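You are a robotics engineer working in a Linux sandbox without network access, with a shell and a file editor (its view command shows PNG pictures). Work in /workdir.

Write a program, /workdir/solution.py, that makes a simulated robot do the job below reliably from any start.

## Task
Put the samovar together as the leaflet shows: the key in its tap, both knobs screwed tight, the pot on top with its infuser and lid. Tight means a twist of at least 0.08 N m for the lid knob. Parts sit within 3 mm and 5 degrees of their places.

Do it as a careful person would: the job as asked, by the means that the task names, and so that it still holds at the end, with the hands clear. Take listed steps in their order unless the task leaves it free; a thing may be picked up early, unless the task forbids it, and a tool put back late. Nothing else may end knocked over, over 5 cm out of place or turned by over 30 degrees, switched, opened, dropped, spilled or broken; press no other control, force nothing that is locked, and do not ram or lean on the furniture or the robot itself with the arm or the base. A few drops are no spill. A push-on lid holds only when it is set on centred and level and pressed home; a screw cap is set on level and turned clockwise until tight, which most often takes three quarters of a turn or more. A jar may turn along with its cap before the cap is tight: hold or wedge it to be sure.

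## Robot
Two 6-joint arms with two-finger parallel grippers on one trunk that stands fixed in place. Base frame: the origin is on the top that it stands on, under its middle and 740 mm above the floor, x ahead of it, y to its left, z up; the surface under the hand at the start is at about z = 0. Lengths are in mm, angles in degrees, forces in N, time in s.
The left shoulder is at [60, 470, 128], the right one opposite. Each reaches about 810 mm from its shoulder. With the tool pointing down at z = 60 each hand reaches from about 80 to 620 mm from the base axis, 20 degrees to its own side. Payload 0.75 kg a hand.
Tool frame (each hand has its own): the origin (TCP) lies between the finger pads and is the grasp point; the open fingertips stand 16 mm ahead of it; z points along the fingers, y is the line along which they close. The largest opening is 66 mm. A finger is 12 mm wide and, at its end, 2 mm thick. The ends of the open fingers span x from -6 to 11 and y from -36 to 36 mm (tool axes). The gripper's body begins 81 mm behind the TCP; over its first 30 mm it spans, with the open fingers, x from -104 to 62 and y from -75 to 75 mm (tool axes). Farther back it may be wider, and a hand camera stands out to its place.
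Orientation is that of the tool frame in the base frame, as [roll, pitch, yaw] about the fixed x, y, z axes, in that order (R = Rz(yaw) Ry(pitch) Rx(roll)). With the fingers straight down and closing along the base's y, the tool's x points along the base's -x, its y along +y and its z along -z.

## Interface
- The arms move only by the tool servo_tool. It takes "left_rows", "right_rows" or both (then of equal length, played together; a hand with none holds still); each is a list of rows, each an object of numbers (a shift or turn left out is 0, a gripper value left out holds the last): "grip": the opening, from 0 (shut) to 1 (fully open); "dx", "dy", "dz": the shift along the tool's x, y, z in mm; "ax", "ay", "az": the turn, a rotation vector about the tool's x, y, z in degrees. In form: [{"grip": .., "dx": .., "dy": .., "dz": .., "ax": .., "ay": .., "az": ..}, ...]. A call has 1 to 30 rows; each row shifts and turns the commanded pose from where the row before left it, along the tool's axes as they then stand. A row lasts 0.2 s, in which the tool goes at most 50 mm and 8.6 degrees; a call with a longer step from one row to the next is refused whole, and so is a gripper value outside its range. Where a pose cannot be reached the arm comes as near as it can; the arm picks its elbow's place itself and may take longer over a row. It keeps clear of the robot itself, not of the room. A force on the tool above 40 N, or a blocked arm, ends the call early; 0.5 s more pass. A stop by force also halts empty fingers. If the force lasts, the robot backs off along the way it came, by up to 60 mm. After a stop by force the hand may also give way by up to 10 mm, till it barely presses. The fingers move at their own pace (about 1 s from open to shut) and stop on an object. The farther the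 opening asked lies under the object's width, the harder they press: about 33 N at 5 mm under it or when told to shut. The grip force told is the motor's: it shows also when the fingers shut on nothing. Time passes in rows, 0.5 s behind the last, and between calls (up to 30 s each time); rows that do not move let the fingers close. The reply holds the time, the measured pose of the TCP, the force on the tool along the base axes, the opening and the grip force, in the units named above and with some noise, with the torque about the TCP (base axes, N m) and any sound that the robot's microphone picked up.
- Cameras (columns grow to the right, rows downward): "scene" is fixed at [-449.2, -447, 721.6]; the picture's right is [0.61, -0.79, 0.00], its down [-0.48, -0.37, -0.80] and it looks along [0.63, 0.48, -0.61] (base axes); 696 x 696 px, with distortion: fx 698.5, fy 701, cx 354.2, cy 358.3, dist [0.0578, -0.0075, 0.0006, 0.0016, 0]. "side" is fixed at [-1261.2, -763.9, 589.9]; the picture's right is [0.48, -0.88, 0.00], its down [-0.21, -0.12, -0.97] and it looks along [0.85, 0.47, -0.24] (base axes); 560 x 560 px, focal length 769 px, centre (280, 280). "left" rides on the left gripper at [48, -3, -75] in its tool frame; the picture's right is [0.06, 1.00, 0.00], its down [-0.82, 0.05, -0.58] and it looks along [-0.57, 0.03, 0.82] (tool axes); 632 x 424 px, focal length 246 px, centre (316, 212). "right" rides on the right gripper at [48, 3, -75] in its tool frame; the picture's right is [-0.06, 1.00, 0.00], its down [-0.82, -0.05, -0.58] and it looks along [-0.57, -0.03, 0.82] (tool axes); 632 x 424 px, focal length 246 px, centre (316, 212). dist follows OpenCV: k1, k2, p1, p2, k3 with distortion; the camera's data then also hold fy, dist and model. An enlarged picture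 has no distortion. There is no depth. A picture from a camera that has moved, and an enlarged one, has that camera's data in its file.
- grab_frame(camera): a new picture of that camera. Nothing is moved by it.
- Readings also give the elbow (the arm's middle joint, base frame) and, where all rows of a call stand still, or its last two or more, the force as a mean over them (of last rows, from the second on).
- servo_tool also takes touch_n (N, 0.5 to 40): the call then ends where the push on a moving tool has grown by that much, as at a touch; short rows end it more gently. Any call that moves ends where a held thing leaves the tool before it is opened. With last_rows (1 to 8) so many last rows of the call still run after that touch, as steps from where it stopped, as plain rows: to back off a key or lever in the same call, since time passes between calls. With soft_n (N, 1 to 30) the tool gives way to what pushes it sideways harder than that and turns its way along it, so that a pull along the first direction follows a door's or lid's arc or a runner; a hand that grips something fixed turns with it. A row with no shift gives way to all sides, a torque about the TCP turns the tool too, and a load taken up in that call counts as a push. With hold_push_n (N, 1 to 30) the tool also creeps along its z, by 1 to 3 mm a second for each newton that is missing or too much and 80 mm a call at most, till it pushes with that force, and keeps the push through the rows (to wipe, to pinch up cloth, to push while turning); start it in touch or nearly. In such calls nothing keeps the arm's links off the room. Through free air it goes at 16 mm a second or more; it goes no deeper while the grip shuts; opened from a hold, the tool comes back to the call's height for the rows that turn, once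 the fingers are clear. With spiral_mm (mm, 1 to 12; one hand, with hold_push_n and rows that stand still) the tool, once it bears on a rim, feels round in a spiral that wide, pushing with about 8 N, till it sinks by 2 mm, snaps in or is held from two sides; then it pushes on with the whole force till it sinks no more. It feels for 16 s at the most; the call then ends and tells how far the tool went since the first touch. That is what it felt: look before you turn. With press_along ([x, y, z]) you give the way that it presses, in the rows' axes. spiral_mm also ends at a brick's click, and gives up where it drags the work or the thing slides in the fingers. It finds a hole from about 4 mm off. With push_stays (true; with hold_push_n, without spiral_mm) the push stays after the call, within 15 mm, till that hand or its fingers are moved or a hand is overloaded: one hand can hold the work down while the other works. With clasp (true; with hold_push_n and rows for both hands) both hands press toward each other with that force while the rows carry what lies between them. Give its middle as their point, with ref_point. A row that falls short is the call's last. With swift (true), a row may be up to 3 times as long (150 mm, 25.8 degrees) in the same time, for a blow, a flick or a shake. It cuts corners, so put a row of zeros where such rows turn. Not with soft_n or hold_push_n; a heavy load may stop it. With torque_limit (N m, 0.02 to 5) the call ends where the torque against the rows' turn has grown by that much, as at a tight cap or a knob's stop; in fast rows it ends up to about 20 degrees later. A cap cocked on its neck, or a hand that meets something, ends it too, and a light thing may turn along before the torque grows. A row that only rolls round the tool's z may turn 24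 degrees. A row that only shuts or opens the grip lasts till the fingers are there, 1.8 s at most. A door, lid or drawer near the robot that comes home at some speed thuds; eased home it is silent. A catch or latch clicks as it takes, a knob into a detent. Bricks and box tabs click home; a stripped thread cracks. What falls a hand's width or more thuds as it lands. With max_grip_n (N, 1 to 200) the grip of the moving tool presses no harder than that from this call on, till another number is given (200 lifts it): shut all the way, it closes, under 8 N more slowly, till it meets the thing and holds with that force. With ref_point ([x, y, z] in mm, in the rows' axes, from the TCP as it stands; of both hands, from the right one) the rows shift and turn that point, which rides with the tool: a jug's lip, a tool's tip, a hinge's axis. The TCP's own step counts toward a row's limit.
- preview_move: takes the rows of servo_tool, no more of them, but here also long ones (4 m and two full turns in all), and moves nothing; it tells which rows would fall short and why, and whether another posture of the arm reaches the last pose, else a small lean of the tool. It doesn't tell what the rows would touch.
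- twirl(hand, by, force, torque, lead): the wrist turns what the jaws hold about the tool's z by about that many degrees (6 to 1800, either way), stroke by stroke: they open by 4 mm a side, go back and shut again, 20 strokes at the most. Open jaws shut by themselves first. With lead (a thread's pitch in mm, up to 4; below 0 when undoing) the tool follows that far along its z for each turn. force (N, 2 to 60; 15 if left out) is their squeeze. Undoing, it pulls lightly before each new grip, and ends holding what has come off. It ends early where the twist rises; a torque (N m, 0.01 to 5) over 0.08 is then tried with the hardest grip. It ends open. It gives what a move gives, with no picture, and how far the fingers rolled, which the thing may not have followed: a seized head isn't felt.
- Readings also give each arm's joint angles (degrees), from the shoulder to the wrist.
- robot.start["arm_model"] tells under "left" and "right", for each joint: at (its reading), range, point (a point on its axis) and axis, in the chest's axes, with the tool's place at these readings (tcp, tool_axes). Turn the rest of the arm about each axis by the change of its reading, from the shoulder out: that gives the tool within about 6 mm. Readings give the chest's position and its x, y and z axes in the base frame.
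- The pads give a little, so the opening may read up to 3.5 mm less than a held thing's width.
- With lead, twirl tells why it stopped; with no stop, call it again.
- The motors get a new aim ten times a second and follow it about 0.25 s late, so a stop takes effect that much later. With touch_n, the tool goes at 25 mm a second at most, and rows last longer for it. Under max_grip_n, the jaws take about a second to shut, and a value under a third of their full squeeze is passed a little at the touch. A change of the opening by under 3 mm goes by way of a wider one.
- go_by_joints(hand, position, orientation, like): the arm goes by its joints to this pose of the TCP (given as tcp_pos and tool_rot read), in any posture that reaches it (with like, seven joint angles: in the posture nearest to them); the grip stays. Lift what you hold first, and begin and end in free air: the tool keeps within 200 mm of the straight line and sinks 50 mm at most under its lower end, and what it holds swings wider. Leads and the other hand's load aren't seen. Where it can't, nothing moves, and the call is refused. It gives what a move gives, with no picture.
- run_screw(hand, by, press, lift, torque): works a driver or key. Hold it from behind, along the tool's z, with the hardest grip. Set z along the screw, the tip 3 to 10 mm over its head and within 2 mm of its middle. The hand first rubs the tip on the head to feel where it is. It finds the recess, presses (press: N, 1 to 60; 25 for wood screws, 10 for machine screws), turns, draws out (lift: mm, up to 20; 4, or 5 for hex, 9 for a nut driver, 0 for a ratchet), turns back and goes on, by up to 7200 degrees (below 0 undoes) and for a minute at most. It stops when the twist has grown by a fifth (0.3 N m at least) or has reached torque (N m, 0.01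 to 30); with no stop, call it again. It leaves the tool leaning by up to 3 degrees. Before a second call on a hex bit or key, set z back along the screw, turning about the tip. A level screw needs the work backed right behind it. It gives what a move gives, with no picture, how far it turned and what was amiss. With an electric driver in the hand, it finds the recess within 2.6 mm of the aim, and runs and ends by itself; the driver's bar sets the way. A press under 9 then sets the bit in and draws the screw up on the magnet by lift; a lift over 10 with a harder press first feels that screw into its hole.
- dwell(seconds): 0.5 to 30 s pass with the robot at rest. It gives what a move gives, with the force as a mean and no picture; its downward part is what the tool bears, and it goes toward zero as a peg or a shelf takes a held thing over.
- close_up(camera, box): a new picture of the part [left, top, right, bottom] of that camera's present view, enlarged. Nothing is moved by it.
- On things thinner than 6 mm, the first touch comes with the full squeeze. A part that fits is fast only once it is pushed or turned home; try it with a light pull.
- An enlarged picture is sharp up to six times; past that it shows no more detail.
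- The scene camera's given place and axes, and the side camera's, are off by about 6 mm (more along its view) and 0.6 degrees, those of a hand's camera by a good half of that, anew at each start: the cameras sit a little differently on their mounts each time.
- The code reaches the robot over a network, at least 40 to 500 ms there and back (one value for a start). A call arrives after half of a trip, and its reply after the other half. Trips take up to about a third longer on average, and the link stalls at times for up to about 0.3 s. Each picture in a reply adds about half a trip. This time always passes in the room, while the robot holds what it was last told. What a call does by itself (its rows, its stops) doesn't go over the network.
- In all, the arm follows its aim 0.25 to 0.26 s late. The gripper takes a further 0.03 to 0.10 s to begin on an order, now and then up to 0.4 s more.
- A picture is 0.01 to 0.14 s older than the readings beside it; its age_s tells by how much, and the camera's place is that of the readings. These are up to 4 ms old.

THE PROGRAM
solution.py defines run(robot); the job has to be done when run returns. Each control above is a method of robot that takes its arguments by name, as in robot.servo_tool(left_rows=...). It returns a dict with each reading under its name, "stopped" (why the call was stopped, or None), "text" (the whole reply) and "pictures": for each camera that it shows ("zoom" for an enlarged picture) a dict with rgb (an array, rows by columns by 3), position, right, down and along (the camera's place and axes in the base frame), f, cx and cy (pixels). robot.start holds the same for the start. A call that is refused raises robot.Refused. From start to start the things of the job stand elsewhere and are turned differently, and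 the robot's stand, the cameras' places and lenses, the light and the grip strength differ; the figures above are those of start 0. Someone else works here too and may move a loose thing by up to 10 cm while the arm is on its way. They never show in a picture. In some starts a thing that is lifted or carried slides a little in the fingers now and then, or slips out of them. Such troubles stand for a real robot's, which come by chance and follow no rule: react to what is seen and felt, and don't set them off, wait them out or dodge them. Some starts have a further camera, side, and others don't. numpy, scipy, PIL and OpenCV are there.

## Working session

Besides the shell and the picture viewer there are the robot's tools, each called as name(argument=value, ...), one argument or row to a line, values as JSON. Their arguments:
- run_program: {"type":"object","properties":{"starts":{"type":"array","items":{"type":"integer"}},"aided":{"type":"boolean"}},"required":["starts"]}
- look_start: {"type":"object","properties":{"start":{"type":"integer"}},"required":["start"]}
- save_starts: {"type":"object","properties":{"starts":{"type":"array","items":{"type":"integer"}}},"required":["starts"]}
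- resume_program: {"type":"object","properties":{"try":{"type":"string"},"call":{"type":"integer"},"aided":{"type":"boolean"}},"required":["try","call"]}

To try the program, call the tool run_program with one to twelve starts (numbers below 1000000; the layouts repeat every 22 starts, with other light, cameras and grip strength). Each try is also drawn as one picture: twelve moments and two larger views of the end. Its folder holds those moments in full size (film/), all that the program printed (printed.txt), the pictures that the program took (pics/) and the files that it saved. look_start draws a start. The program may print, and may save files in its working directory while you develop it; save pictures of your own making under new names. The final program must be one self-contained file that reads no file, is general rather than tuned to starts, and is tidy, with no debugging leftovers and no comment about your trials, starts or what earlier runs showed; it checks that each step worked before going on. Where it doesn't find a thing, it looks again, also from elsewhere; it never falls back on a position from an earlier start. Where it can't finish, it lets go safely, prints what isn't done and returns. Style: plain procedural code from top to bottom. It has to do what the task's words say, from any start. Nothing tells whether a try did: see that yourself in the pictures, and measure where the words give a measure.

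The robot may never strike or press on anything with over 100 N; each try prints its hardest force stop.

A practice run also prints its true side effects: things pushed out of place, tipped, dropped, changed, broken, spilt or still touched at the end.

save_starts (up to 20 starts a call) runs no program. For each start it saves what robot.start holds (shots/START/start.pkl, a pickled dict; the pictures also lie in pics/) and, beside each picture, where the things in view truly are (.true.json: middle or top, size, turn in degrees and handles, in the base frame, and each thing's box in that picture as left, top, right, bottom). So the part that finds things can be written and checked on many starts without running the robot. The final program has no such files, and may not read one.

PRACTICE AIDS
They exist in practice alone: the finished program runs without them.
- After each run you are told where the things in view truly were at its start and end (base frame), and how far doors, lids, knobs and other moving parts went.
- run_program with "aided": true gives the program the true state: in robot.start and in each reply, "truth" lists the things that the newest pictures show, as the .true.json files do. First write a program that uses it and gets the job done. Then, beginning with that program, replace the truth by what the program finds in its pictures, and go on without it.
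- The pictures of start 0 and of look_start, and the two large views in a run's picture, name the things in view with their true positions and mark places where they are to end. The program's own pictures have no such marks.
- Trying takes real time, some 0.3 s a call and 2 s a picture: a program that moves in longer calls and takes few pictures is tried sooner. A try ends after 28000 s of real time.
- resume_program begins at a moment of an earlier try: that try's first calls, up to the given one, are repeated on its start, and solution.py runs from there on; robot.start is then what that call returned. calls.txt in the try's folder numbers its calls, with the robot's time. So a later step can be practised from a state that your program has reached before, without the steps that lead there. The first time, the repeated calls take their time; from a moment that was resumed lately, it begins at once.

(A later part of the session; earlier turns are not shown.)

```bash
cd /workdir && cat p/1_geometry.py p/2_parts.py
```

```text
"""Puts the samovar together in the leaflet's order.

The hand cameras find each part by fitting its outline to the picture. One Kalman filter takes in
every fit and keeps the parts' poses, the cameras' mounts and the errors of the arms' readings.
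Each part is gripped, measured in the hand, lowered onto its seat and checked by a further look.
Lengths are in mm, angles in degrees; a pose is a 4 x 4 matrix, a twist is (shift, turn).
"""
import re
from functools import cache
from itertools import takewhile

import cv2
import numpy as np
from scipy.ndimage import gaussian_filter1d
from scipy.sparse.csgraph import dijkstra
from scipy.spatial import ConvexHull
from scipy.spatial.transform import Rotation


# ---------------------------------------------------------------- poses

def rot(turn):
    """Rotation matrix of a rotation vector."""
    return cv2.Rodrigues(np.radians(np.asarray(turn, float)))[0]


def pose(shift=(0, 0, 0), turn=(0, 0, 0)):
    T = np.eye(4)
    T[:3, :3], T[:3, 3] = rot(turn), shift
    return T


def inv(T):
    back = np.eye(4)
    back[:3, :3], back[:3, 3] = T[:3, :3].T, -T[:3, :3].T @ T[:3, 3]
    return back


def twisted(T, twist):
    return T @ pose(twist[:3], twist[3:])


def between(A, B):
    """The twist, in A's axes, that takes A to B."""
    D = inv(A) @ B
    return np.r_[D[:3, 3], Rotation.from_matrix(D[:3, :3]).as_rotvec(degrees=True)]


def adjoint(T):
    """Turns a small twist of the frame T into the same motion told in T's parent frame."""
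    A = np.zeros((6, 6))
    A[:3, :3] = A[3:, 3:] = T[:3, :3]
    A[:3, 3:] = np.radians(np.cross(T[:3, 3], T[:3, :3].T).T)
    return A


def moved(T, points):
    return np.asarray(points, float) @ T[:3, :3].T + T[:3, 3]


def unit(v):
    return v / np.maximum(np.linalg.norm(v, axis=-1, keepdims=True), 1e-9)


def heading(T):
    return np.degrees(np.arctan2(T[1, 0] - T[0, 1], T[0, 0] + T[1, 1]))


def lean(T):
    return round(float(np.degrees(np.arccos(np.clip(T[2, 2], -1, 1)))), 3)


def spread(*sigmas):
    return np.diag(np.square(np.array(sigmas, float)))


def pointing(point, azimuth, tilt):
    """Tool pose with the fingers down, leaning toward the azimuth, the camera on the lower side."""
    return pose(point, (0, 0, azimuth)) @ pose(turn=(0, 180 - tilt, 0))


# ---------------------------------------------------------------- shapes of the parts

def lathe(profile, at=(0, 0, 0), turn=(0, 0, 0), weight=1.0):
    """Solid of revolution from (radius, height) corners; a third number weights a visible crease."""
    rows = np.array([(*corner, 0)[:3] for corner in profile], float)
    return dict(profile=rows[:, :2], crease=rows[:, 2], frame=pose(at, turn), weight=weight)


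def block(corners, weight=1.0):
    """Convex solid; with weight 0 it only hides what lies behind it."""
    hull = ConvexHull(corners)
    ridges = [(face[k - 1], face[k - 2], f, g) for f, face in enumerate(hull.simplices)
              for k, g in enumerate(hull.neighbors[f]) if g > f]
    return dict(corners=hull.points, planes=hull.equations, ridges=ridges, frame=pose(), weight=weight)


def tube(path):
    """Bent tube through (x, z, radius) points."""
    return [lathe([(r0, 0), (r1, np.hypot(x1 - x0, z1 - z0))], (x0, 0, z0),
                  (0, np.degrees(np.arctan2(x1 - x0, z1 - z0)), 0))
            for (x0, z0, r0), (x1, z1, r1) in zip(path, path[1:])]


def finger_edges(gap):
    """The sharp edges by which a hand camera sees its own fingers."""
    lines = np.array([[(-1.4, -0.1, 16.0), (8.2, -0.1, 16.1)], [(-1.4, -0.1, 16.0), (-19.9, 5.0, -35)],
                      [(8.2, 2.4, 16.1), (15.55, 17.75, -20)]]) + (0, gap / 2, 0)
    return [dict(lines=np.r_[lines, lines * (1, -1, 1)], frame=pose(), weight=1.0)]


def hand_solids(gap):
    tip = [(x, y, 17) for x in (-2, 9) for y in (-0.6, 3)] + [(x, y, -75) for x in (-34, 27) for y in (8, 42)]
    heel = [(x, y, z) for x, z in ((15, -40), (27, -50), (33, -75), (0, -75)) for y in (6, 45)]
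    body = [(x, y, z) for x in (-104, 35) for y in (-75, 75) for z in (-81, -200)]
    return [block(body, 0)] + [block((np.array(corners) + (0, gap / 2, 0)) * (1, side, 1), 0)
                               for corners in (tip, heel) for side in (1, -1)]


HANDLE = [(0, -21.7), (5.5, -21.7), (7.7, -19.3), (7.7, 19.3), (5.5, 21.7), (0, 21.7)]
STUD = [(0, 10), (2.2, 10), (2.2, 18.7), (1.4, 19.5, .5), (0, 19.5)]
BLADE = [(6.1, 32.75), (15.8, 38.5), (15.8, 50.6), (1.5, 58.5)]
HOLDER = lathe([(0, -4), (11.9, -4), (11.9, 20.8, .5), (10.9, 21.8, .5), (0, 21.8)])
KNOB = dict(
    shape=[lathe([(0, 0), (7.8, 0), (7.8, 10.7, .3), (11, 14.9, .3), (11, 24.7, .5), (8, 27.8, .5), (0, 27.8)])],
    bulk=[(0, 0, 11, 0, 28)], paint=[('dark', 6, 21)], size=11, symmetry=0,
    grip=(0, 0, 21), pad=(2, 0, 11), tilts=range(-45, 31, 5), support='lid', entry=9.3, play=0.2,
    lies=(84, 141, 180), rights=10, pinches=[((0, 0, 21), 22, range(35, 146, 5))])

# shape: solids for the cameras. bulk: upright cylinders (x, y, radius, foot, top) to keep clear of.
# paint: rings (colour, radius, height) inside the outline. size: radius of the main outline.
# symmetry: turn after which it looks the same, 0 if round. grip: the point held, pad: the same point
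# in the tool's frame. seat: its place on the support. entry: height over the seat where they first meet.
# play: how far it can shift on its seat. within: how near the samovar's axis it is to end.
# lies: tilts about its x at which it rests after a fall. rights: tilt from which it drops back upright.
# pinches: (point, width, tilts) of the grips for a fallen part.
PARTS = {
    'body': dict(
        shape=[lathe([(0, 56.3), (38, 56.3), (64, 70.7), (73.9, 87.7), (78.3, 110.3), (79.3, 149.1), (79.7, 152.9),
                      (79.7, 163.7), (73, 175.1), (73, 177.4), (73.8, 183.2, .3), (69.2, 183.3, .5), (67.7, 181.2),
                      (67.7, 172.5, .5), (74.8, 161.3), (74.8, 111.4), (58, 71.3), (0, 71.3)]),
               lathe(HANDLE, (103.3, 0, 155.4), (90, 0, 0)), lathe(HANDLE, (-103.3, 0, 155.4), (90, 0, 0)),
               lathe([(0, 0), (10.9, 0), (10.9, 27), (0, 27)], (0, -115.5, 75.3), weight=2),
               lathe([(0, 74), (5.7, 74), (5.7, 100), (0, 100)], (0, 0, 90.3), (90, 0, 0), weight=2)],
        bulk=[(0, 0, 80, 0, 166), (0, 0, 75, 0, 183), (0, -95, 8, 81, 97), (0, -115.5, 11, 70, 102),
              (0, -140, 12, 55, 93)] + [(x, y, 14, 146, 164) for x in (-98, 98) for y in (-18, 0, 18)],
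        paint=[('brass', 55, 150)], size=75, symmetry=360),
    'holder': dict(shape=[HOLDER], bulk=[(0, 0, 12, -4, 22)], size=14),
    'tap': dict(
        shape=[lathe([(0, -30), (8, -30), (10.9, -27), (10.9, -1.2, .5), (10, 0, .5), (8, 0, .5), (6.5, -1.6, .5),
                      (5.8, -22), (0, -22)]),
               lathe([(0, -41), (5.7, -41), (5.7, -15), (0, -15)], (0, 0, -12), (90, 0, 0))],
        bulk=[], size=11, symmetry=360, support='body', seat=(0, -115.5, 102.3)),
    'key': dict(
        shape=[lathe([(0, 0), (5, 0), (6, 22), (9.9, 22, .5), (9.9, 25, .5), (8.3, 26.6, .5), (0, 26.6)]),
               block([(side * x, y, z) for x, z in BLADE for side in (1, -1) for y in (-4, 4)])],
        bulk=[(0, 0, 6, 0, 22), (0, 0, 16, 22, 59)], paint=[('dark', 2, 46), ('dark', 2, 52)], size=12, symmetry=180,
        grip=(0, 0, 46), pad=(3, 0, 9), tilts=range(-20, 31, 5),
        support='tap', seat=(0, 0, -22), entry=22,
        lies=(99,), rights=-1, pinches=[((0, 0, 46), 31.6, range(50, 111, 5))]),
    'lid': dict(
        shape=[lathe([(22.1, 0), (65.5, 0), (67.5, 2.4), (67.5, 7.5), (73.5, 7.5, .3), (73.5, 9, .5),
                      (72.4, 10.2, .5), (38, 10.2, .5), (29, 22.2, .5), (25, 22.2, .5), (25, 42.2, .5),
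                      (24, 43.2, .5), (22, 43.2, .5), (22, 10, .3), (22.1, 0)]),
               lathe(STUD, (55.7, 0, 0), weight=2), lathe(STUD, (-55.7, 0, 0), weight=2),
               lathe([(0, 10), (6.9, 10, .5), (6.9, 16.3, .5), (3.8, 19.7, .5), (0, 19.7)], (0, -55.7, 0), weight=2)],
        bulk=[(0, 0, 73.5, 0, 10), (0, 0, 33, 10, 20), (0, 0, 25, 20, 43), (0, -55.7, 7, 10, 20)],
        paint=[('brass', 48, 10), ('brass', 66, 10)], size=73, symmetry=360,
        grip=(0, 0, 35), pad=(3, 0, 8), tilts=range(0, 36, 5),
        support='body', seat=(0, 0, 176.3), entry=7.5, play=2, within=1.2,
        lies=(9,), rights=20, pinches=[((0, 0, 35), 50, range(0, 41, 5))]),
    'left knob': dict(KNOB, seat=(-55.7, 0, 10.2)),
    'right knob': dict(KNOB, seat=(55.7, 0, 10.2)),
    'crown': dict(
        shape=[lathe([(25.7, 0), (28.5, 0, .5), (28.5, 18.8), (39.1, 18.8), (40.9, 22.1, .5), (40.9, 38.7, .5),
                      (39.8, 39.7, .5), (38.8, 39.7, .5), (37.8, 38.7, .5), (37.8, 22.6), (25.7, 22.6, .5),
                      (25.7, 0, .5)])],
        bulk=[(0, 0, 28.5, 0, 19), (0, 0, 41, 19, 40)], paint=[('brass', 33, 27)], size=41, symmetry=0,
        grip=(0, 39.3, 33), pad=(3, 0, 9), tilts=range(0, 41, 5),
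        support='lid', seat=(0, 0, 21.4), entry=22, play=0.7,
        lies=(18, 61, 90, 180), rights=88,
        pinches=[((0, 39.3, 33), 3.1, range(15, 51, 5)), ((0, 0, 9), 57, range(100, 146, 5))]),
    'pot': dict(
        shape=[lathe([(0, 0), (28.5, 0), (29.7, 2.7), (44, 34.7), (44.9, 47.3), (42.2, 58.1), (27.3, 71, .5),
                      (27.3, 79.9, .3), (24.1, 79.9, .5), (24.1, 67.5), (40, 50), (25, 4), (0, 4)])]
        + tube([(40.6, 30.1, 9.5), (60.1, 41.75, 6.5), (63.25, 59.5, 5.5), (70.6, 70.75, 4.5)])
        + tube([(-40.6, 58, 4.3), (-60.75, 62, 4.3), (-68.75, 56, 4.3), (-68.9, 40, 4.3), (-59.5, 35.25, 4.5),
                (-42.5, 30.6, 4.4)]),
        bulk=[(0, 0, 30, 0, 15), (0, 0, 45, 15, 62), (0, 0, 27.3, 62, 80), (55, 0, 10, 25, 62), (68, 0, 8, 45, 76),
              (-52, 0, 8, 28, 66), (-66, 0, 8, 32, 66)],
        paint=[('white', 35, 64)], size=45, symmetry=360,
        grip=(0, 0, 77), pad=(3, 0, 12), tilts=range(10, 51, 5),
        support='crown', seat=(0, 0, 22.6), entry=17, play=2, within=1.5,
        lies=(66, -66, 95, -95), rights=15, pinches=[((0, 0, 77), 54.6, range(20, 71, 5))]),
    'infuser': dict(
        shape=[lathe([(0, 0), (21, 0), (23, 2.5), (23, 43.3), (27.2, 43.3), (27.2, 44.5, .5), (21.9, 44.5, .5),
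                      (20.7, 43.2, .5), (20.7, 3, .3), (0, 3)])],
        bulk=[(0, 0, 23, 0, 43), (0, 0, 27.2, 43, 44.5)], paint=[('grey', 24.5, 44.5)], size=27, symmetry=0,
        grip=(0, 0, 44), pad=(3, 0, 5), tilts=range(10, 51, 5),
        support='pot', seat=(0, 0, 37.6), entry=43.3, play=1.1,
        lies=(15, 83, 180), rights=20,
        pinches=[((0, 0, 44), 54.4, range(35, 91, 5)), ((0, 0, 8), 46, range(125, 146, 5))]),
    'pot lid': dict(
        shape=[lathe([(0, 0), (19, 0), (19, 6.5), (27.5, 6.5, .5), (27.5, 8.7, .5), (18, 12), (4.2, 15.5, .3),
                      (4.2, 18.5), (5, 18.5), (7.3, 21.5), (7.3, 30, .5), (4.6, 32.4, .5), (0, 32.4)])],
        bulk=[(0, 0, 19, 0, 6), (0, 0, 27.5, 6, 12), (0, 0, 7.3, 12, 33)],
        paint=[('white', 20, 11), ('blue', 3, 27)], size=27, symmetry=0,
        grip=(0, 0, 26), pad=(3, 0, 9), tilts=range(10, 51, 5),
        support='infuser', seat=(0, 0, 37.8), entry=6.5, play=1.7, within=2,
        lies=(20, 134), rights=65,
        pinches=[((0, 0, 26), 14.6, range(0, 51, 5)), ((0, 0, 7.6), 55, range(80, 136, 5))]),
}
TRAY_FLOOR, HOLDER_FLOOR = 4.2, 8.2
FALLEN = 25  # a part that leans more than this has to be stood up
THREAD = 3.0  # a knob stands this much over its seat before it is screwed down
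HANDS = ('left', 'right')
SIDE = dict(left=1, right=-1)
OTHER = dict(left='right', right='left')
```

```bash
cd /workdir && cat p/3_outline.py p/4_belief.py
```

```text
# ---------------------------------------------------------------- outlines in a picture
# An edge point is a row: place (3), direction along the edge (3), outward normal (3), weight.

def line_points(a, b, normal, step):
    count = int(round(np.linalg.norm(b - a) / step))
    share = (np.arange(count) + 0.5) / max(count, 1)
    return np.c_[a + share[:, None] * (b - a), np.tile(np.r_[unit(b - a), normal, 1], (count, 1))]


def lathe_edges(solid, eye, step):
    profile = solid['profile']
    run = np.diff(profile, axis=0)
    normals = unit(np.c_[run[:, 1], -run[:, 0]])
    away, bearing = np.hypot(*eye[:2]), np.arctan2(eye[1], eye[0])
    rows = []
    for i, (r, z) in enumerate(profile):
        if r < 0.1 or (i == len(run) and np.allclose(profile[0], profile[-1])):
            continue
        count = int(np.clip(2 * np.pi * r / step, 12, 240))
        angle = (np.arange(count) + 0.5) * 2 * np.pi / count
        sides = normals[i - 1], normals[i % len(run)]
        before, after = [n[0] * (away * np.cos(angle) - r) + n[1] * (eye[2] - z) > 0 for n in sides]
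        weight = np.where(before != after, 1.0, solid['crease'][i] * (before & after))
        n, c, s, one = unit(sum(sides)), np.cos(angle + bearing), np.sin(angle + bearing), np.ones(count)
        rows.append(np.c_[r * c, r * s, z * one, -s, c, 0 * one, n[0] * c, n[0] * s, n[1] * one, weight][weight > 0])
    for a, b, n in zip(profile, profile[1:], normals):
        grazing = (a @ n - n[1] * eye[2]) / (n[0] * away + 1e-12)
        if abs(grazing) < 1:
            for angle in (bearing + np.arccos(grazing), bearing - np.arccos(grazing)):
                plane = np.array([(np.cos(angle), np.sin(angle), 0), (0, 0, 1)])
                rows.append(line_points(a @ plane, b @ plane, n @ plane, step))
    return rows


def solid_edges(solid, eye, step):
    if 'profile' in solid:
        return lathe_edges(solid, eye, step)
    if 'lines' in solid:
        return [line_points(a, b, np.zeros(3), step) for a, b in solid['lines']]
    normals = solid['planes'][:, :3]
    front = normals @ eye + solid['planes'][:, 3] > 0
    return [line_points(solid['corners'][a], solid['corners'][b], unit(normals[f] + normals[g]), step)
            for a, b, f, g in solid['ridges'] if front[f] != front[g]]


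def hides(solid, points, eye):
    """Which points the solid hides from the eye; both are given in the solid's frame."""
    rays = eye - points
    if 'lines' in solid:
        return np.zeros(len(points), bool)
    if 'planes' in solid:
        slope = rays @ solid['planes'][:, :3].T + 1e-12
        t = -(points @ solid['planes'][:, :3].T + solid['planes'][:, 3]) / slope
        return np.where(slope < 0, t, 0).max(1, initial=0) < np.where(slope > 0, t, 1).min(1, initial=1)
    corner, run = solid['profile'][:-1], np.diff(solid['profile'], axis=0)
    nr, nz = unit(np.c_[run[:, 1], -run[:, 0]]).T
    level = corner[:, 0] * nr + corner[:, 1] * nz
    u, v = level - nz * points[:, 2:], -nz * rays[:, 2:]
    a = nr ** 2 * (rays[:, :2] ** 2).sum(1)[:, None] - v * v + 1e-12
    b = nr ** 2 * (points[:, :2] * rays[:, :2]).sum(1)[:, None] - u * v
    c = nr ** 2 * (points[:, :2] ** 2).sum(1)[:, None] - u * u
    root = np.sqrt(np.maximum(b * b - a * c, 0))
    hit = np.zeros(len(points), bool)
    for t in ((root - b) / a, (-root - b) / a):
        r = np.hypot(points[:, :1] + t * rays[:, :1], points[:, 1:2] + t * rays[:, 1:2])
        z = points[:, 2:] + t * rays[:, 2:]
        share = ((r - corner[:, 0]) * run[:, 0] + (z - corner[:, 1]) * run[:, 1]) / (run ** 2).sum(1)
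        hit |= ((t > 0) & (t < 1) & (share >= 0) & (share <= 1) & (abs(r * nr + z * nz - level) < 0.01)).any(1)
    return hit


def pixel(picture, points):
    return points[..., :2] / np.maximum(points[..., 2:], 1e-3) * picture['f'] + (picture['cx'], picture['cy'])


def in_view(picture, points, screens):
    """Which points (camera frame) lie in the picture and behind none of the (shape, pose) screens."""
    at = pixel(picture, points)
    seen = (points[:, 2] > 10) & (at > 3).all(1) & (at < np.array(picture['rgb'].shape[1::-1]) - 3).all(1)
    for shape, T in screens:
        for solid in shape:
            back = inv(T @ solid['frame'])
            seen[seen] = ~hides(solid, moved(back, points[seen]), back[:3, 3])
    return seen


def outline(picture, shape, T, screens=(), spacing=5):
    """Visible edge points of a shape at the pose T in the camera frame: places, directions, weights."""
    rows = [np.zeros((0, 10))]
    for solid in shape:
        frame = solid['frame']
        eye = inv(T @ frame)[:3, 3]
        middle = (0, 0, solid['profile'][:, 1].mean() if 'profile' in solid else 0)
        for edge in solid_edges(solid, eye, spacing * np.linalg.norm(eye - middle) / picture['f']):
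            rows.append(np.c_[moved(frame, edge[:, :3]), edge[:, 3:6] @ frame[:3, :3].T,
                              edge[:, 6:9] @ frame[:3, :3].T, edge[:, 9] * solid['weight']])
    edges = np.vstack(rows)
    edges = edges[in_view(picture, moved(T, edges[:, :3] + 0.2 * edges[:, 6:9]), [(shape, T), *screens])]
    return edges[:, :3], edges[:, 3:6], edges[:, 9]


def project_edges(picture, T, points, directions):
    """Pixels and normals of edge points, and how far a twist of the shape shifts them along the normals."""
    seen = moved(T, points)
    at = pixel(picture, seen)
    along = unit(pixel(picture, seen + 0.05 * directions @ T[:3, :3].T) - at)
    normal = np.c_[-along[:, 1], along[:, 0]]
    slope = np.c_[normal, -(normal * seen[:, :2]).sum(1) / seen[:, 2]] * picture['f'] / seen[:, 2:] @ T[:3, :3]
    return at, normal, np.c_[slope, np.radians(np.cross(points, slope))]


def reduced(picture, factor):
    """The picture made smaller, with the logarithm of its colours."""
    rgb = cv2.resize(picture['rgb'], None, fx=1 / factor, fy=1 / factor, interpolation=cv2.INTER_AREA)
    return dict(rgb=rgb, log=np.log(rgb.astype(np.float32) + 25), f=picture['f'] / factor,
                cx=picture['cx'] / factor, cy=picture['cy'] / factor)


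def edges_across(picture, at, normal, reach):
    """Offsets and strengths (0 to 1) of the picture's edges on short lines across the outline."""
    steps = np.arange(-reach - 4, reach + 5)[:, None]
    colours = 0
    for aside in range(-2, 3):
        line = (at[:, None] - 0.5 + aside * normal[:, None, ::-1] * (1, -1) + steps * normal[:, None]).astype('f4')
        colours += cv2.remap(picture['log'], line, None, cv2.INTER_LINEAR, borderMode=cv2.BORDER_REPLICATE) / 5
    slope = np.linalg.norm(gaussian_filter1d(colours, 0.9, axis=1, order=1), axis=2)[:, 4:-4]
    before, here, after = slope[:, :-2], slope[:, 1:-1], slope[:, 2:]
    peak = (here > before) & (here >= after)
    height = peak * np.maximum(here - 0.6 * gaussian_filter1d(slope, 3, axis=1)[:, 1:-1] - 0.002, 0)
    offset = np.arange(1 - reach, reach) + peak * 0.5 * (before - after) / np.minimum(before - 2 * here + after, -1e-9)
    return offset, height / (height + 0.015)


def best_twist(strength, slopes, gain, doubt, blur, prior, so_far):
    """Evolves random twists toward the one that lays the outline on the strongest edges."""
    rng = np.random.default_rng(0)
    twists = rng.multivariate_normal(np.zeros(6), doubt, 1200, check_valid='ignore')
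    some = rng.permutation(len(gain))[:400]
    strength, slopes, gain = strength[some], slopes[some], gain[some] * len(gain) / len(some)
    middle = strength.shape[1] // 2
    while blur > 0.7:
        soft = strength.copy()
        for k in range(1, min(int(2.5 * blur) + 1, middle)):
            fade = np.exp(-0.5 * (k / blur) ** 2)
            soft[:, k:] = np.maximum(soft[:, k:], fade * strength[:, :-k])
            soft[:, :-k] = np.maximum(soft[:, :-k], fade * strength[:, k:])
        soft[:, [0, -1]] = 0
        for _ in range(2):
            column = np.clip(np.rint(twists @ slopes.T).astype(int) + middle, 0, 2 * middle)
            total = twists + so_far
            merit = soft[np.arange(len(some)), column] @ gain - 0.5 * (total @ prior * total).sum(1)
            best = twists[np.argsort(-merit)[:120]]
            a, b, c = best[rng.integers(120, size=(3, 1080))]
            twists = np.r_[best, a + (b - c) * rng.uniform(0.1, 0.6, (1080, 1))]
        blur *= 0.7
    return twists[0]


def fit(picture, shape, T, doubt, screens, search=None):
    """Fits a shape expected at T (camera frame) with the covariance doubt, from coarse to fine.

    Returns the twist from T to the fit, its covariance and the share of the outline found.
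    """
    prior = np.linalg.inv(doubt)
    search = doubt if search is None else np.linalg.inv(prior + np.linalg.inv(search))
    twist, sharp_rounds = np.zeros(6), 0
    for _ in range(6):
        now = twisted(T, twist)
        points, directions, weight = outline(picture, shape, now, screens)
        if len(points) < 15:
            return np.zeros(6), doubt, 0.0
        slopes = project_edges(picture, now, points, directions)[2]
        stray = np.sqrt((slopes @ search * slopes).sum(1).mean())
        factor = int(np.clip(stray / 7, 1, 4))
        small, stray = reduced(picture, factor), stray / factor
        at, normal, slopes = project_edges(small, now, points, directions)
        offset, strength = edges_across(small, at, normal, int(np.clip(3 * stray + 4, 6, 60)))
        gain = weight * min(1, 150 / weight.sum())
        step = np.zeros(6)
        if stray > 1.2:
            step = best_twist(strength, slopes, gain, search, max(stray / 3, 1), prior, twist)
        for blur in (1.5, 1.2, 1, 0.8, 0.8, 0.8, 0.8):
            miss = offset - (slopes @ step)[:, None]
            match = strength * np.exp(-0.5 * (miss / blur) ** 2)
            trust = 4 * gain / (match.sum(1) + 0.1)
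            known = (slopes.T * trust * match.sum(1)) @ slopes + prior
            step += np.linalg.solve(known, slopes.T @ (trust * (match * miss).sum(1)) - prior @ (twist + step))
        twist = between(T, twisted(now, step))
        sharp_rounds += factor == 1
        if sharp_rounds > 1 and stray < 3:
            break
        search = np.linalg.inv(known) + search * min(0.15, (2.5 / stray) ** 2) * (stray > 4)
    return twist, np.linalg.inv(known), weight @ match.max(1) / weight.sum()


# ---------------------------------------------------------------- the arms' geometry

LINKS = (0, 305.9, 300, 0, 199.75, 0)
AXES = np.eye(3)[[2, 1, 1, 2, 1, 2]]
LOWEST = np.array([-125, -86, 14, -150, 14, -168])
HIGHEST = np.array([125, 76, 160, 150, 121, 168])


def arm_frames(arm, joints):
    """The frames of the six joints by the readings; the last is the tool's."""
    frames, T = [], pose(arm['shoulder'])
    for angle, axis, length in zip(joints, AXES, LINKS):
        frames.append(T @ pose(turn=angle * axis))
        T = frames[-1] @ pose((0, 0, length))
    return frames


def arm_slopes(frames):
    """Twist of the tool for one degree of each joint."""
    back = inv(frames[-1])
    return np.array([adjoint(back @ frame)[:, 3:] @ axis for frame, axis in zip(frames, AXES)]).T


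def arm_joints(arm, T):
    """Joint angles, with elbow and wrist up, that bring the tool to T or stretch toward it."""
    upper, fore = LINKS[1:3]
    x, y, z = T[:3, 3] - LINKS[4] * T[:3, 2] - arm['shoulder']
    elbow = np.arccos(min(1, (x * x + y * y + z * z - upper ** 2 - fore ** 2) / (2 * upper * fore)))
    shoulder = np.arctan2(np.hypot(x, y), z) - np.arctan2(fore * np.sin(elbow), upper + fore * np.cos(elbow))
    waist, shoulder, elbow = np.degrees([np.arctan2(y, x), shoulder, elbow])
    R = (rot((0, 0, waist)) @ rot((0, shoulder + elbow, 0))).T @ T[:3, :3]
    wrist = np.arctan2(R[1, 2], R[0, 2]), np.arccos(np.clip(R[2, 2], -1, 1)), np.arctan2(R[2, 1], -R[2, 0])
    return np.r_[waist, shoulder, elbow, np.degrees(wrist)]


def read_tool(reply, hand):
    turn = Rotation.from_euler('xyz', reply[hand + '_tool_rot'], degrees=True).as_rotvec(degrees=True)
    return pose(reply[hand + '_tcp_pos'], turn)


def read_camera(picture):
    axes = Rotation.from_matrix(np.array([picture['right'], picture['down'], picture['along']]).T)
    return pose(picture['position'], axes.as_rotvec(degrees=True))


# ---------------------------------------------------------------- what is known, and how well
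# Each thing has a pose in its parent's frame and six entries in one common covariance.
# A hand's six entries are the errors of its joint readings.

THINGS = list(PARTS) + [hand + role for hand in HANDS for role in ('', ' stand', ' camera')]
PLAY = spread(0.25, 0.12, 0.2, 0.6, 0.6, 1.2)  # what a push on the hand may change in the joints, unread
SLOT = {name: slice(6 * i, 6 * i + 6) for i, name in enumerate(THINGS)}


def new_cell(robot):
    cell = dict(robot=robot, reply=robot.start, pose={}, parent={}, doubt=np.zeros((6 * len(THINGS),) * 2),
                lost={}, emptied=[], failed=[], task=None, width=0, share=1, mishaps=0)
    for hand in HANDS:
        tool = read_tool(robot.start, hand)
        shoulder = np.add(robot.start['arm_model'][hand]['point'][1], robot.start['chest position'])
        arm = cell[hand] = dict(shoulder=shoulder, command=tool, error=np.zeros(6), way=np.zeros(6),
                                gap=robot.start[hand + '_finger_gap'], measured=False,
                                mount=inv(tool) @ read_camera(robot.start['pictures'][hand]))
        arm['joints'] = arm_joints(arm, tool)
        loosen(cell, hand, spread(1.5, 1.2, 1.5, 2.5, 2.2, 2.2))
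        base = adjoint(pose(shoulder))
        set_thing(cell, hand + ' stand', None, pose(), base @ spread(3, 3, 3, 0.7, 0.7, 0.3) @ base.T)
        set_thing(cell, hand + ' camera', hand, arm['mount'], spread(2.6, 2.6, 5, 0.35, 0.35, 0.35))
    return cell


def set_thing(cell, name, parent, T, doubt):
    cell['pose'][name], cell['parent'][name] = T, parent
    cell['doubt'][SLOT[name]] = 0
    cell['doubt'][:, SLOT[name]] = 0
    loosen(cell, name, doubt)


def loosen(cell, name, doubt):
    cell['doubt'][SLOT[name], SLOT[name]] += doubt


def locate(cell, name):
    """Pose of a thing over the table, and its twist for a change of each entry of the filter."""
    if name is None:
        return pose(), np.zeros((6, len(cell['doubt'])))
    if name in HANDS:
        frames = arm_frames(cell[name], cell[name]['joints'] + cell[name]['error'])
        parent, T, own = name + ' stand', frames[-1], arm_slopes(frames)
    else:
        parent, T, own = cell['parent'][name], cell['pose'][name], np.eye(6)
    above, slopes = locate(cell, parent)
    slopes = adjoint(inv(T)) @ slopes
    slopes[:, SLOT[name]] += own
    return above @ T, slopes


def where(cell, name):
    return locate(cell, name)[0]


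def relative(cell, origin, name):
    """Like locate, but in the frame of another thing."""
    (A, a_slopes), (B, b_slopes) = locate(cell, origin), locate(cell, name)
    return inv(A) @ B, b_slopes - adjoint(inv(B) @ A) @ a_slopes


def hand_over(cell, name, parent, doubt):
    """Makes a thing ride with another parent from where it is now."""
    T, slopes = relative(cell, parent, name)
    change = np.eye(len(cell['doubt']))
    change[SLOT[name]] = slopes
    cell['doubt'] = change @ cell['doubt'] @ change.T
    cell['pose'][name], cell['parent'][name] = T, parent
    loosen(cell, name, doubt)


def learn(cell, slopes, expected, twist, left):
    """Kalman update: a pose with the covariance expected was found off by twist, with the covariance left."""
    gain = cell['doubt'] @ slopes.T @ np.linalg.inv(expected)
    doubt = cell['doubt'] - gain @ (expected - left) @ gain.T
    cell['doubt'] = (doubt + doubt.T) / 2
    change = gain @ twist
    for name in cell['pose']:
        cell['pose'][name] = twisted(cell['pose'][name], change[SLOT[name]])
    for hand in HANDS:
        cell[hand]['error'] += change[SLOT[hand]]


def note_joints(cell, hand, T):
    """Takes in a reading of the tool; play and sag make the errors drift as the joints move."""
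    joints = arm_joints(cell[hand], T)
    travel = np.abs(joints - cell[hand]['joints'])
    loosen(cell, hand, np.diag((np.minimum(travel, 1) * 0.0008 + travel * 0.0003) * (1, 1, 1, 2, 2, 5)))
    cell[hand]['joints'] = joints


def is_known(cell, name):
    return name is None or name in HANDS or (name in cell['pose'] and is_known(cell, cell['parent'][name]))


def parts_known(cell):
    return [name for name in PARTS if is_known(cell, name)]


def rides_on(cell, name, carrier):
    while name is not None and name != carrier:
        name = cell['parent'].get(name)
    return name == carrier
```

```bash
cd /workdir && cat p/5_seeing.py
```

```text
# ---------------------------------------------------------------- seeing

GOOD_FIT, SURE_FIT = 0.34, 0.52  # shares of an outline that lie on edges


def photo(cell, hand, middle=None, radius=0):
    """A picture from a hand camera: the whole view, or a close-up of a ball (camera frame)."""
    if middle is None:
        picture = cell['robot'].grab_frame(camera=hand)['pictures'][hand]
    else:
        whole = cell['robot'].start['pictures'][hand]
        size = np.array(whole['rgb'].shape[1::-1])
        depth = max(middle[2], 30)
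        share = radius * whole['f'] * max(np.linalg.norm(middle), 30) / depth ** 2 / (size[1] / 2)
        half = np.clip(share, 1 / 6, 1) * size / 2
        centre = np.clip(pixel(whole, middle), half, size - half)
        box = [int(round(v)) for v in (*(centre - half), *(centre + half))]
        picture = cell['robot'].close_up(camera=hand, box=box)['pictures']['zoom']
    note_joints(cell, hand, read_camera(picture) @ inv(cell[hand]['mount']))
    return picture


def in_holder(cell, name):
    """Whether a part is the key standing in its holder."""
    if name != 'key' or cell['parent'][name] is not None or lean(cell['pose'][name]) > FALLEN:
        return False
    return 'holder' not in cell['pose'] or bool(np.hypot(*between(where(cell, 'holder'), where(cell, name))[:2]) < 14)


def shape_of(cell, name):
    return PARTS[name]['shape'] + [HOLDER] * in_holder(cell, name)


def screens_for(cell, hand, name):
    """The hands and the other parts, as (shape, pose) in a camera's frame."""
    view = inv(where(cell, hand + ' camera'))
    screens = [(hand_solids(cell[h]['gap']), view @ where(cell, h)) for h in HANDS]
    for other in parts_known(cell):
        if other != name and {other, name} not in ({'tap', 'body'}, {'key', 'holder'}):
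            screens.append((shape_of(cell, other), view @ where(cell, other)))
    if name == 'tap':
        screens.append((PARTS['body']['shape'][:1], view @ where(cell, 'body')))
    return screens


def sight_doubt(T, middle, across, along, turn):
    """Covariance of a twist of T: across and along the line of sight to a point, and a turn about that point."""
    sight = unit(inv(T)[:3, 3] - middle)
    doubt = np.eye(6) * turn ** 2
    doubt[:3, :3] = across ** 2 * np.eye(3) + along ** 2 * np.outer(sight, sight)
    return adjoint(pose(middle)) @ doubt @ adjoint(pose(middle)).T


def middle_of(name):
    """Middle and radius of a ball round the main outline of a part."""
    radii, heights = PARTS[name]['shape'][0]['profile'].T
    top = max([heights.max()] + [bulk[4] for bulk in PARTS[name]['bulk']])
    wide = max([radii.max()] + [np.hypot(x, y) + r for x, y, r, _, _ in PARTS[name]['bulk']])
    return np.array([0, 0, (heights.min() + top) / 2]), max(wide, (top - heights.min()) / 2)


def match_part(cell, hand, picture, name, search=None):
    """Fits a part where it is expected. Returns the share found and the arguments for learn."""
    T, slopes = relative(cell, hand + ' camera', name)
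    middle = middle_of(name)[0]
    distance, vague = np.linalg.norm(moved(T, middle)), 0.15 / PARTS[name]['size']
    model = sight_doubt(T, middle, 0.15 + 0.001 * distance, distance * (0.002 + vague), 0.15 + np.degrees(vague))
    expected = slopes @ cell['doubt'] @ slopes.T + model
    twist, left, share = fit(picture, shape_of(cell, name), T, expected, screens_for(cell, hand, name), search)
    return share, (slopes, expected, twist, left)


def held_doubt(name, scale):
    """Covariance of a part's sliding and swinging about the point where it is held."""
    about = adjoint(pose(PARTS[name].get('grip', (0, 0, 0))))
    return scale ** 2 * about @ spread(1, 1, 1, 2, 2, 2 if PARTS[name]['symmetry'] else 0.01) @ about.T


def share_visible(cell, hand, name):
    """How much of a part's outline a hand camera should see."""
    whole = cell['robot'].start['pictures'][hand]
    T = relative(cell, hand + ' camera', name)[0]
    shape = shape_of(cell, name)
    endless = dict(whole, rgb=np.broadcast_to(0, (4000, 4000, 3)), cx=2000, cy=2000)
    seen = outline(whole, shape, T, screens_for(cell, hand, name), 2)[2].sum()
    return seen / max(outline(endless, shape, T, (), 2)[2].sum(), 1)


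def close_up(cell, hand, name):
    """A picture of a part, with room for the doubt about its place."""
    T, slopes = relative(cell, hand + ' camera', name)
    middle, radius = middle_of(name)
    stray = np.sqrt(np.trace((slopes @ cell['doubt'] @ slopes.T)[:3, :3]))
    return photo(cell, hand, moved(T, middle), max(radius + 2 * stray + 5, 55))


def look(cell, hand, name, enough=0.3):
    """Measures a part in a close-up: True if seen as expected, False if not there, None if out of sight."""
    visible = share_visible(cell, hand, name)
    if visible < enough:
        return None
    picture = close_up(cell, hand, name)
    share, finding = match_part(cell, hand, picture, name)
    if share < SURE_FIT and (visible > 0.4 or share < GOOD_FIT):
        doubt = cell['doubt'].copy()
        loosen(cell, hand, PLAY)
        loosen(cell, name, held_doubt(name, 1.2) if name != 'body' else spread(1.2, 1.2, 0, 0, 0, 2))
        wider = match_part(cell, hand, picture, name)
        if wider[0] > share + 0.1:
            share, finding = wider
        else:
            cell['doubt'] = doubt
    if share > GOOD_FIT:
        learn(cell, *finding)
    return bool(share > GOOD_FIT)


def measure_load(cell, hand, name):
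    """Measures the part in the hand; if it fits worse than before, it may have slid or swung. False if not seen."""
    loosen(cell, name, held_doubt(name, 0.3))
    picture, pad = close_up(cell, hand, name), np.array(PARTS[name]['pad'])
    T, doubt, trials = cell['pose'][name], cell['doubt'], []
    for swing, slide in ((0, 0), (0, 1.5), (0, 4), (-15, 3), (15, 3), (-30, 3), (30, 3), (-48, 3), (48, 3)):
        cell['pose'][name], cell['doubt'] = pose(pad, (0, swing, 0)) @ pose(-pad) @ T, doubt.copy()
        loosen(cell, name, held_doubt(name, slide))
        share, finding = match_part(cell, hand, picture, name)
        merit = share - 0.07 * (slide > 0) - 0.005 * slide - 0.0005 * abs(swing)
        trials.append((merit, share, finding, cell['pose'][name], cell['doubt']))
        if trials[0][1] > cell['share'] - 0.05:
            break
    _, share, finding, cell['pose'][name], cell['doubt'] = max(trials, key=lambda trial: trial[0])
    if share > GOOD_FIT:
        learn(cell, *finding)
        cell['share'] = share
    return bool(share > GOOD_FIT)


def look_at_fingers(cell, hand):
    """Measures how the camera sits on the hand."""
    picture = photo(cell, hand, moved(inv(cell[hand]['mount']), (0, 0, -5)), 48)
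    T, slopes = relative(cell, hand + ' camera', hand)
    expected = slopes @ cell['doubt'] @ slopes.T + spread(0.15, 0.1, 0.2, 0.2, 0.2, 0.2)
    twist, left, share = fit(picture, finger_edges(cell[hand]['gap']), T, expected, ())
    if share > 0.7:
        learn(cell, slopes, expected, twist, left)
    return share > 0.7


def colour_masks(picture):
    r, g, b = cv2.GaussianBlur(picture['rgb'], (0, 0), 0.8).astype(float).transpose(2, 0, 1) + 1
    most, least = np.max([r, g, b], 0), np.min([r, g, b], 0)
    green = (g > 1.04 * r) & (g > 1.02 * b)
    return dict(green=green, brass=(b < 0.6 * g) & (g < 1.15 * r), blue=b > 1.1 * r,
                white=(least > 0.6 * most) & (most > 95) & ~green, grey=(least > 0.55 * most) & (g < 1.1 * r),
                dark=(most < 110) & (least > 0.5 * most) & (g < 1.1 * r))


def sample(image, at):
    size = np.array(image.shape[1::-1])
    column, row = np.moveaxis(np.clip(at, 0, size - 1).astype(int), -1, 0)
    return image[row, column]


def ring(radius, height, count=12):
    angle = np.arange(count) * 2 * np.pi / count
    return np.c_[radius * np.cos(angle), radius * np.sin(angle), np.full(count, height)]


def corners_of(name):
    """Points that span a part."""
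    return np.vstack([moved(solid['frame'], np.vstack([ring(r, z, 24) for r, z in solid['profile']])
                            if 'profile' in solid else solid['corners']) for solid in PARTS[name]['shape']])


def resting(name, T, spot, corners):
    """The pose T shifted so that the part's middle is over a spot and the lowest of the corners level with it."""
    return pose(np.subtract(spot, (*moved(T, middle_of(name)[0])[:2], moved(T, corners)[:, 2].min()))) @ T


def ways_to_rest(cell, name):
    """The poses over the table's origin to search for: upright and, once a part has been lost, fallen over."""
    poses = [pose((0, 0, dict(body=0, key=HOLDER_FLOOR).get(name, TRAY_FLOOR)))]
    if name in cell['lost']:
        corners = corners_of(name)
        poses += [resting(name, pose(turn=(0, 0, turn)) @ pose(turn=(tilt, 0, 0)), (0, 0, TRAY_FLOOR / 2), corners)
                  for tilt in PARTS[name]['lies'] for turn in range(0, 360, 15 if 30 < abs(tilt) < 180 else 45)]
    return poses


def paint_share(picture, masks, name, T, shifts, free):
    """For a part at T (camera frame) with each of the shifts, the share of its paint that has the right colour."""
    shares = []
    for colour, radius, height in PARTS[name]['paint']:
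        points = moved(T, shifts[:, None] + ring(radius, height))
        seen = sample(free, pixel(picture, points)) & (points[..., 2] > 30)
        shares.append((sample(masks[colour], pixel(picture, points)) & seen).sum(1) / np.maximum(seen.sum(1), 8))
    return shares


def edge_maps(picture):
    """For eight directions, how near each pixel is to an edge across that direction."""
    smooth = cv2.GaussianBlur(reduced(picture, 1)['log'], (0, 0), 1)
    dx, dy = cv2.Sobel(smooth, -1, 1, 0) / 8, cv2.Sobel(smooth, -1, 0, 1) / 8
    slopes = np.array([np.linalg.norm(dx * np.cos(a) + dy * np.sin(a), axis=2) for a in np.arange(8) * np.pi / 8])
    maps = []
    for slope in slopes:
        edge = slope / (slope + 0.04) * (slope > 0.9 * slopes.max(0))
        near = cv2.GaussianBlur(cv2.dilate(edge.astype('f4'), np.ones((3, 3))), (0, 0), 1)
        maps.append(near - 0.7 * cv2.GaussianBlur(near, (0, 0), 6))
    return np.dstack(maps)


def edge_share(picture, maps, shape, T, screens, shifts):
    """How well the outline lies on edges when the shape is shifted by each of the shifts."""
    points, directions, weight = outline(picture, shape, T, screens, 3)
    normal = project_edges(picture, T, points, directions)[1]
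    way = np.rint(np.arctan2(normal[:, 1], normal[:, 0]) * 8 / np.pi).astype(int) % 8
    near = sample(maps, pixel(picture, moved(T, shifts[:, None] + points)))
    return near[:, np.arange(len(way)), way] @ weight / (weight.sum() + 10)


def is_taken(cell, name, places):
    """Which places (x, y) on the table belong to the robot or to another part."""
    taken = [((0, 0), 65)] + [(cell[hand]['shoulder'][:2], 65) for hand in HANDS]
    taken += [(where(cell, other)[:2, 3], 0.8 * (PARTS[name]['size'] + PARTS[other]['size']))
              for other in parts_known(cell)
              if other != name and cell['parent'][other] is None and {other, name} != {'key', 'holder'}]
    return np.any([np.linalg.norm(places - middle, axis=1) < radius for middle, radius in taken], 0)


def likely_poses(cell, hand, picture, name, squares):
    """Poses at which a picture may show the part on these 40 mm squares of the table, the likeliest first."""
    view, screens = inv(where(cell, hand + ' camera')), screens_for(cell, hand, name)
    rows, columns = np.indices(picture['rgb'].shape[:2])
    rays = np.c_[columns.ravel() - picture['cx'], rows.ravel() - picture['cy'], np.full(rows.size, picture['f'])]
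    free = in_view(picture, rays * 150 / picture['f'], screens[HANDS.index(hand):][:1]).reshape(rows.shape)
    masks, maps, rests = colour_masks(picture), edge_maps(picture), ways_to_rest(cell, name)
    shape = PARTS[name]['shape']
    core = [solid for solid in shape if 'profile' in solid and not solid['frame'][:3, 3].any()]
    core += [HOLDER] * (name == 'key' and 'holder' not in cell['pose'])
    grid = np.array([(x, y, 0) for x in np.arange(-19, 20, 2) for y in np.arange(-19, 20, 2)], float)
    found = []
    for x, y in squares:
        if np.linalg.norm(moved(view, (x, y, 0))) > 254 + 3 * PARTS[name]['size']:
            continue
        steps = grid[~is_taken(cell, name, grid[:, :2] + (x, y))]
        for rest in rests:
            T, shifts = view @ pose((x, y, 0)) @ rest, steps @ rest[:3, :3]
            shares = paint_share(picture, masks, name, T, shifts, free)
            solids, share = (shape, shares[0]) if lean(rest) else (core, np.min(shares, 0))
            good = share > 0.55
            if good.any():
                merit = edge_share(picture, maps, solids, T, screens, shifts[good]) * share[good]
                found.append((merit.max(), pose(steps[good][merit.argmax()] + (x, y, 0)) @ rest))
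    return [T for merit, T in sorted(found, key=lambda item: -item[0]) if merit > 0.04]


def three_apart(poses, measure, least):
    """The first three poses that differ by at least so much in a measure."""
    kept = []
    for T in poses:
        if len(kept) < 3 and all(np.linalg.norm(measure(T) - measure(other)) > least for other in kept):
            kept.append(T)
    return kept


def likely_headings(cell, hand, picture, name, search):
    """Poses of a part, its round core fitted first, at which the rest of it lies best on edges."""
    T, screens = relative(cell, hand + ' camera', name)[0], screens_for(cell, hand, name)
    shape = shape_of(cell, name)
    rest = [solid for solid in shape if 'profile' not in solid or solid['frame'][:3, 3].any()]
    core = [solid for solid in shape if all(solid is not other for other in rest)]
    if name != 'key':
        T = twisted(T, fit(picture, core, T, search, screens)[0])
    small = reduced(picture, 2)
    maps, turns = edge_maps(small), np.arange(0, PARTS[name]['symmetry'], 4)
    merit = np.array([edge_share(small, maps, rest, twisted(T, (0, 0, 0, 0, 0, turn)), screens + [(core, T)],
                                 np.zeros((1, 3)))[0] for turn in turns])
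    merit[(merit < np.roll(merit, 1)) | (merit < np.roll(merit, -1))] = -1
    return turns[np.argsort(-merit)[:3]]


def suppose(cell, hand, name, guess):
    """Enters a guessed pose of a loose part, and returns how widely to search round it."""
    set_thing(cell, name, None, guess, spread(40, 40, 0.3, 0.05, 0.05, 8 if PARTS[name]['symmetry'] else 0.01))
    if lean(guess):
        loosen(cell, name, spread(0, 0, 40, 8, 8, 0))
    elif name != 'body' and not in_holder(cell, name):
        loosen(cell, name, spread(0, 0, 5 if name == 'key' else 3, 0, 0, 0))
    turn = 7 if lean(guess) else 3
    T, middle = relative(cell, hand + ' camera', name)[0], middle_of(name)[0]
    return sight_doubt(T, middle, 2.5, 0.04 * np.linalg.norm(moved(T, middle)), turn) + spread(0, 0, 0, 0, 0, 4)


def confirm(cell, hand, name, guess):
    """Takes a close-up of a likely pose, and keeps the part there if it fits well; in doubt, as upright."""
    middle, radius = middle_of(name)
    seen = moved(inv(where(cell, hand + ' camera')) @ guess, middle)
    picture, guesses = photo(cell, hand, seen, max(radius + 15, 55)), [guess]
    if name in cell['lost']:
        small = reduced(picture, max(picture['f'] / seen[2] / 1.6, 1))
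        poses = likely_poses(cell, hand, small, name, [moved(guess, middle)[:2]]) + guesses
        guesses = [T for T in poses if not lean(T)][:1] + three_apart(filter(lean, poses), lambda T: T[:3, :3], 0.7)
    if PARTS[name]['symmetry'] and not lean(guesses[0]):
        turns = likely_headings(cell, hand, picture, name, suppose(cell, hand, name, guesses[0]))
        guesses[:1] = [guesses[0] @ pose(turn=(0, 0, turn)) for turn in turns]
    trials = []
    for guess in guesses:
        share, finding = match_part(cell, hand, picture, name, suppose(cell, hand, name, guess))
        T = relative(cell, hand + ' camera', name)[0]
        length = outline(picture, shape_of(cell, name), T, screens_for(cell, hand, name))[2].sum()
        trials.append(((share - 0.3) * length, share, finding, guess))
    trials.sort(key=lambda trial: -trial[0])
    _, share, finding, guess = next((t for t in trials if not lean(t[3]) and t[1] > trials[0][1] - 0.07), trials[0])
    suppose(cell, hand, name, guess)
    if share < (SURE_FIT if PARTS[name]['size'] < 20 else GOOD_FIT + 0.07) or share_visible(cell, hand, name) < 0.6:
        forget(cell, name)
        return False
    learn(cell, *finding)
    if name != 'body' and not in_holder(cell, name):
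        rest_on_floor(cell, hand, picture, name)
    return True


def rest_on_floor(cell, hand, picture, name):
    """Tells by the colour round a part whether it rests on a tray or on the table."""
    T, slopes = locate(cell, name)
    corners = moved(T, corners_of(name))
    foot = corners[corners[:, 2].argmin()]
    points = ring(PARTS[name]['size'] + 5, foot[2], 36) + moved(T, middle_of(name)[0]) * (1, 1, 0)
    points = moved(inv(where(cell, hand + ' camera')), points)
    points = points[in_view(picture, points, screens_for(cell, hand, None))]
    green = sample(colour_masks(picture)['green'], pixel(picture, points)).sum() / max(len(points), 1)
    slopes = (adjoint(pose(-foot) @ T) @ slopes)[2:3]
    expected = slopes @ cell['doubt'] @ slopes.T + (0.3 if lean(T) < 2 else 1.5) ** 2
    learn(cell, slopes, expected, np.array([TRAY_FLOOR * (green > 0.3) - foot[2]]), np.zeros((1, 1)))


def forget(cell, name):
    del cell['pose'][name], cell['parent'][name]


def lose(cell, name):
    """Gives up the pose of a part that has gone or fallen, but keeps where to look first."""
    cell['lost'][name] = where(cell, name)[:2, 3]
    forget(cell, name)


def spot(cell, hand, names):
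    """Searches the present view for those of the parts that are not known."""
    picture = photo(cell, hand)
    squares = [(x, y) for x in range(-60, 521, 40) for y in range(-480, 481, 40)]
    for name in names:
        if name not in cell['pose']:
            poses = likely_poses(cell, hand, picture, name, squares)
            for guess in three_apart(poses, lambda T: moved(T, middle_of(name)[0])[:2], 15):
                if confirm(cell, hand, name, guess):
                    break
```

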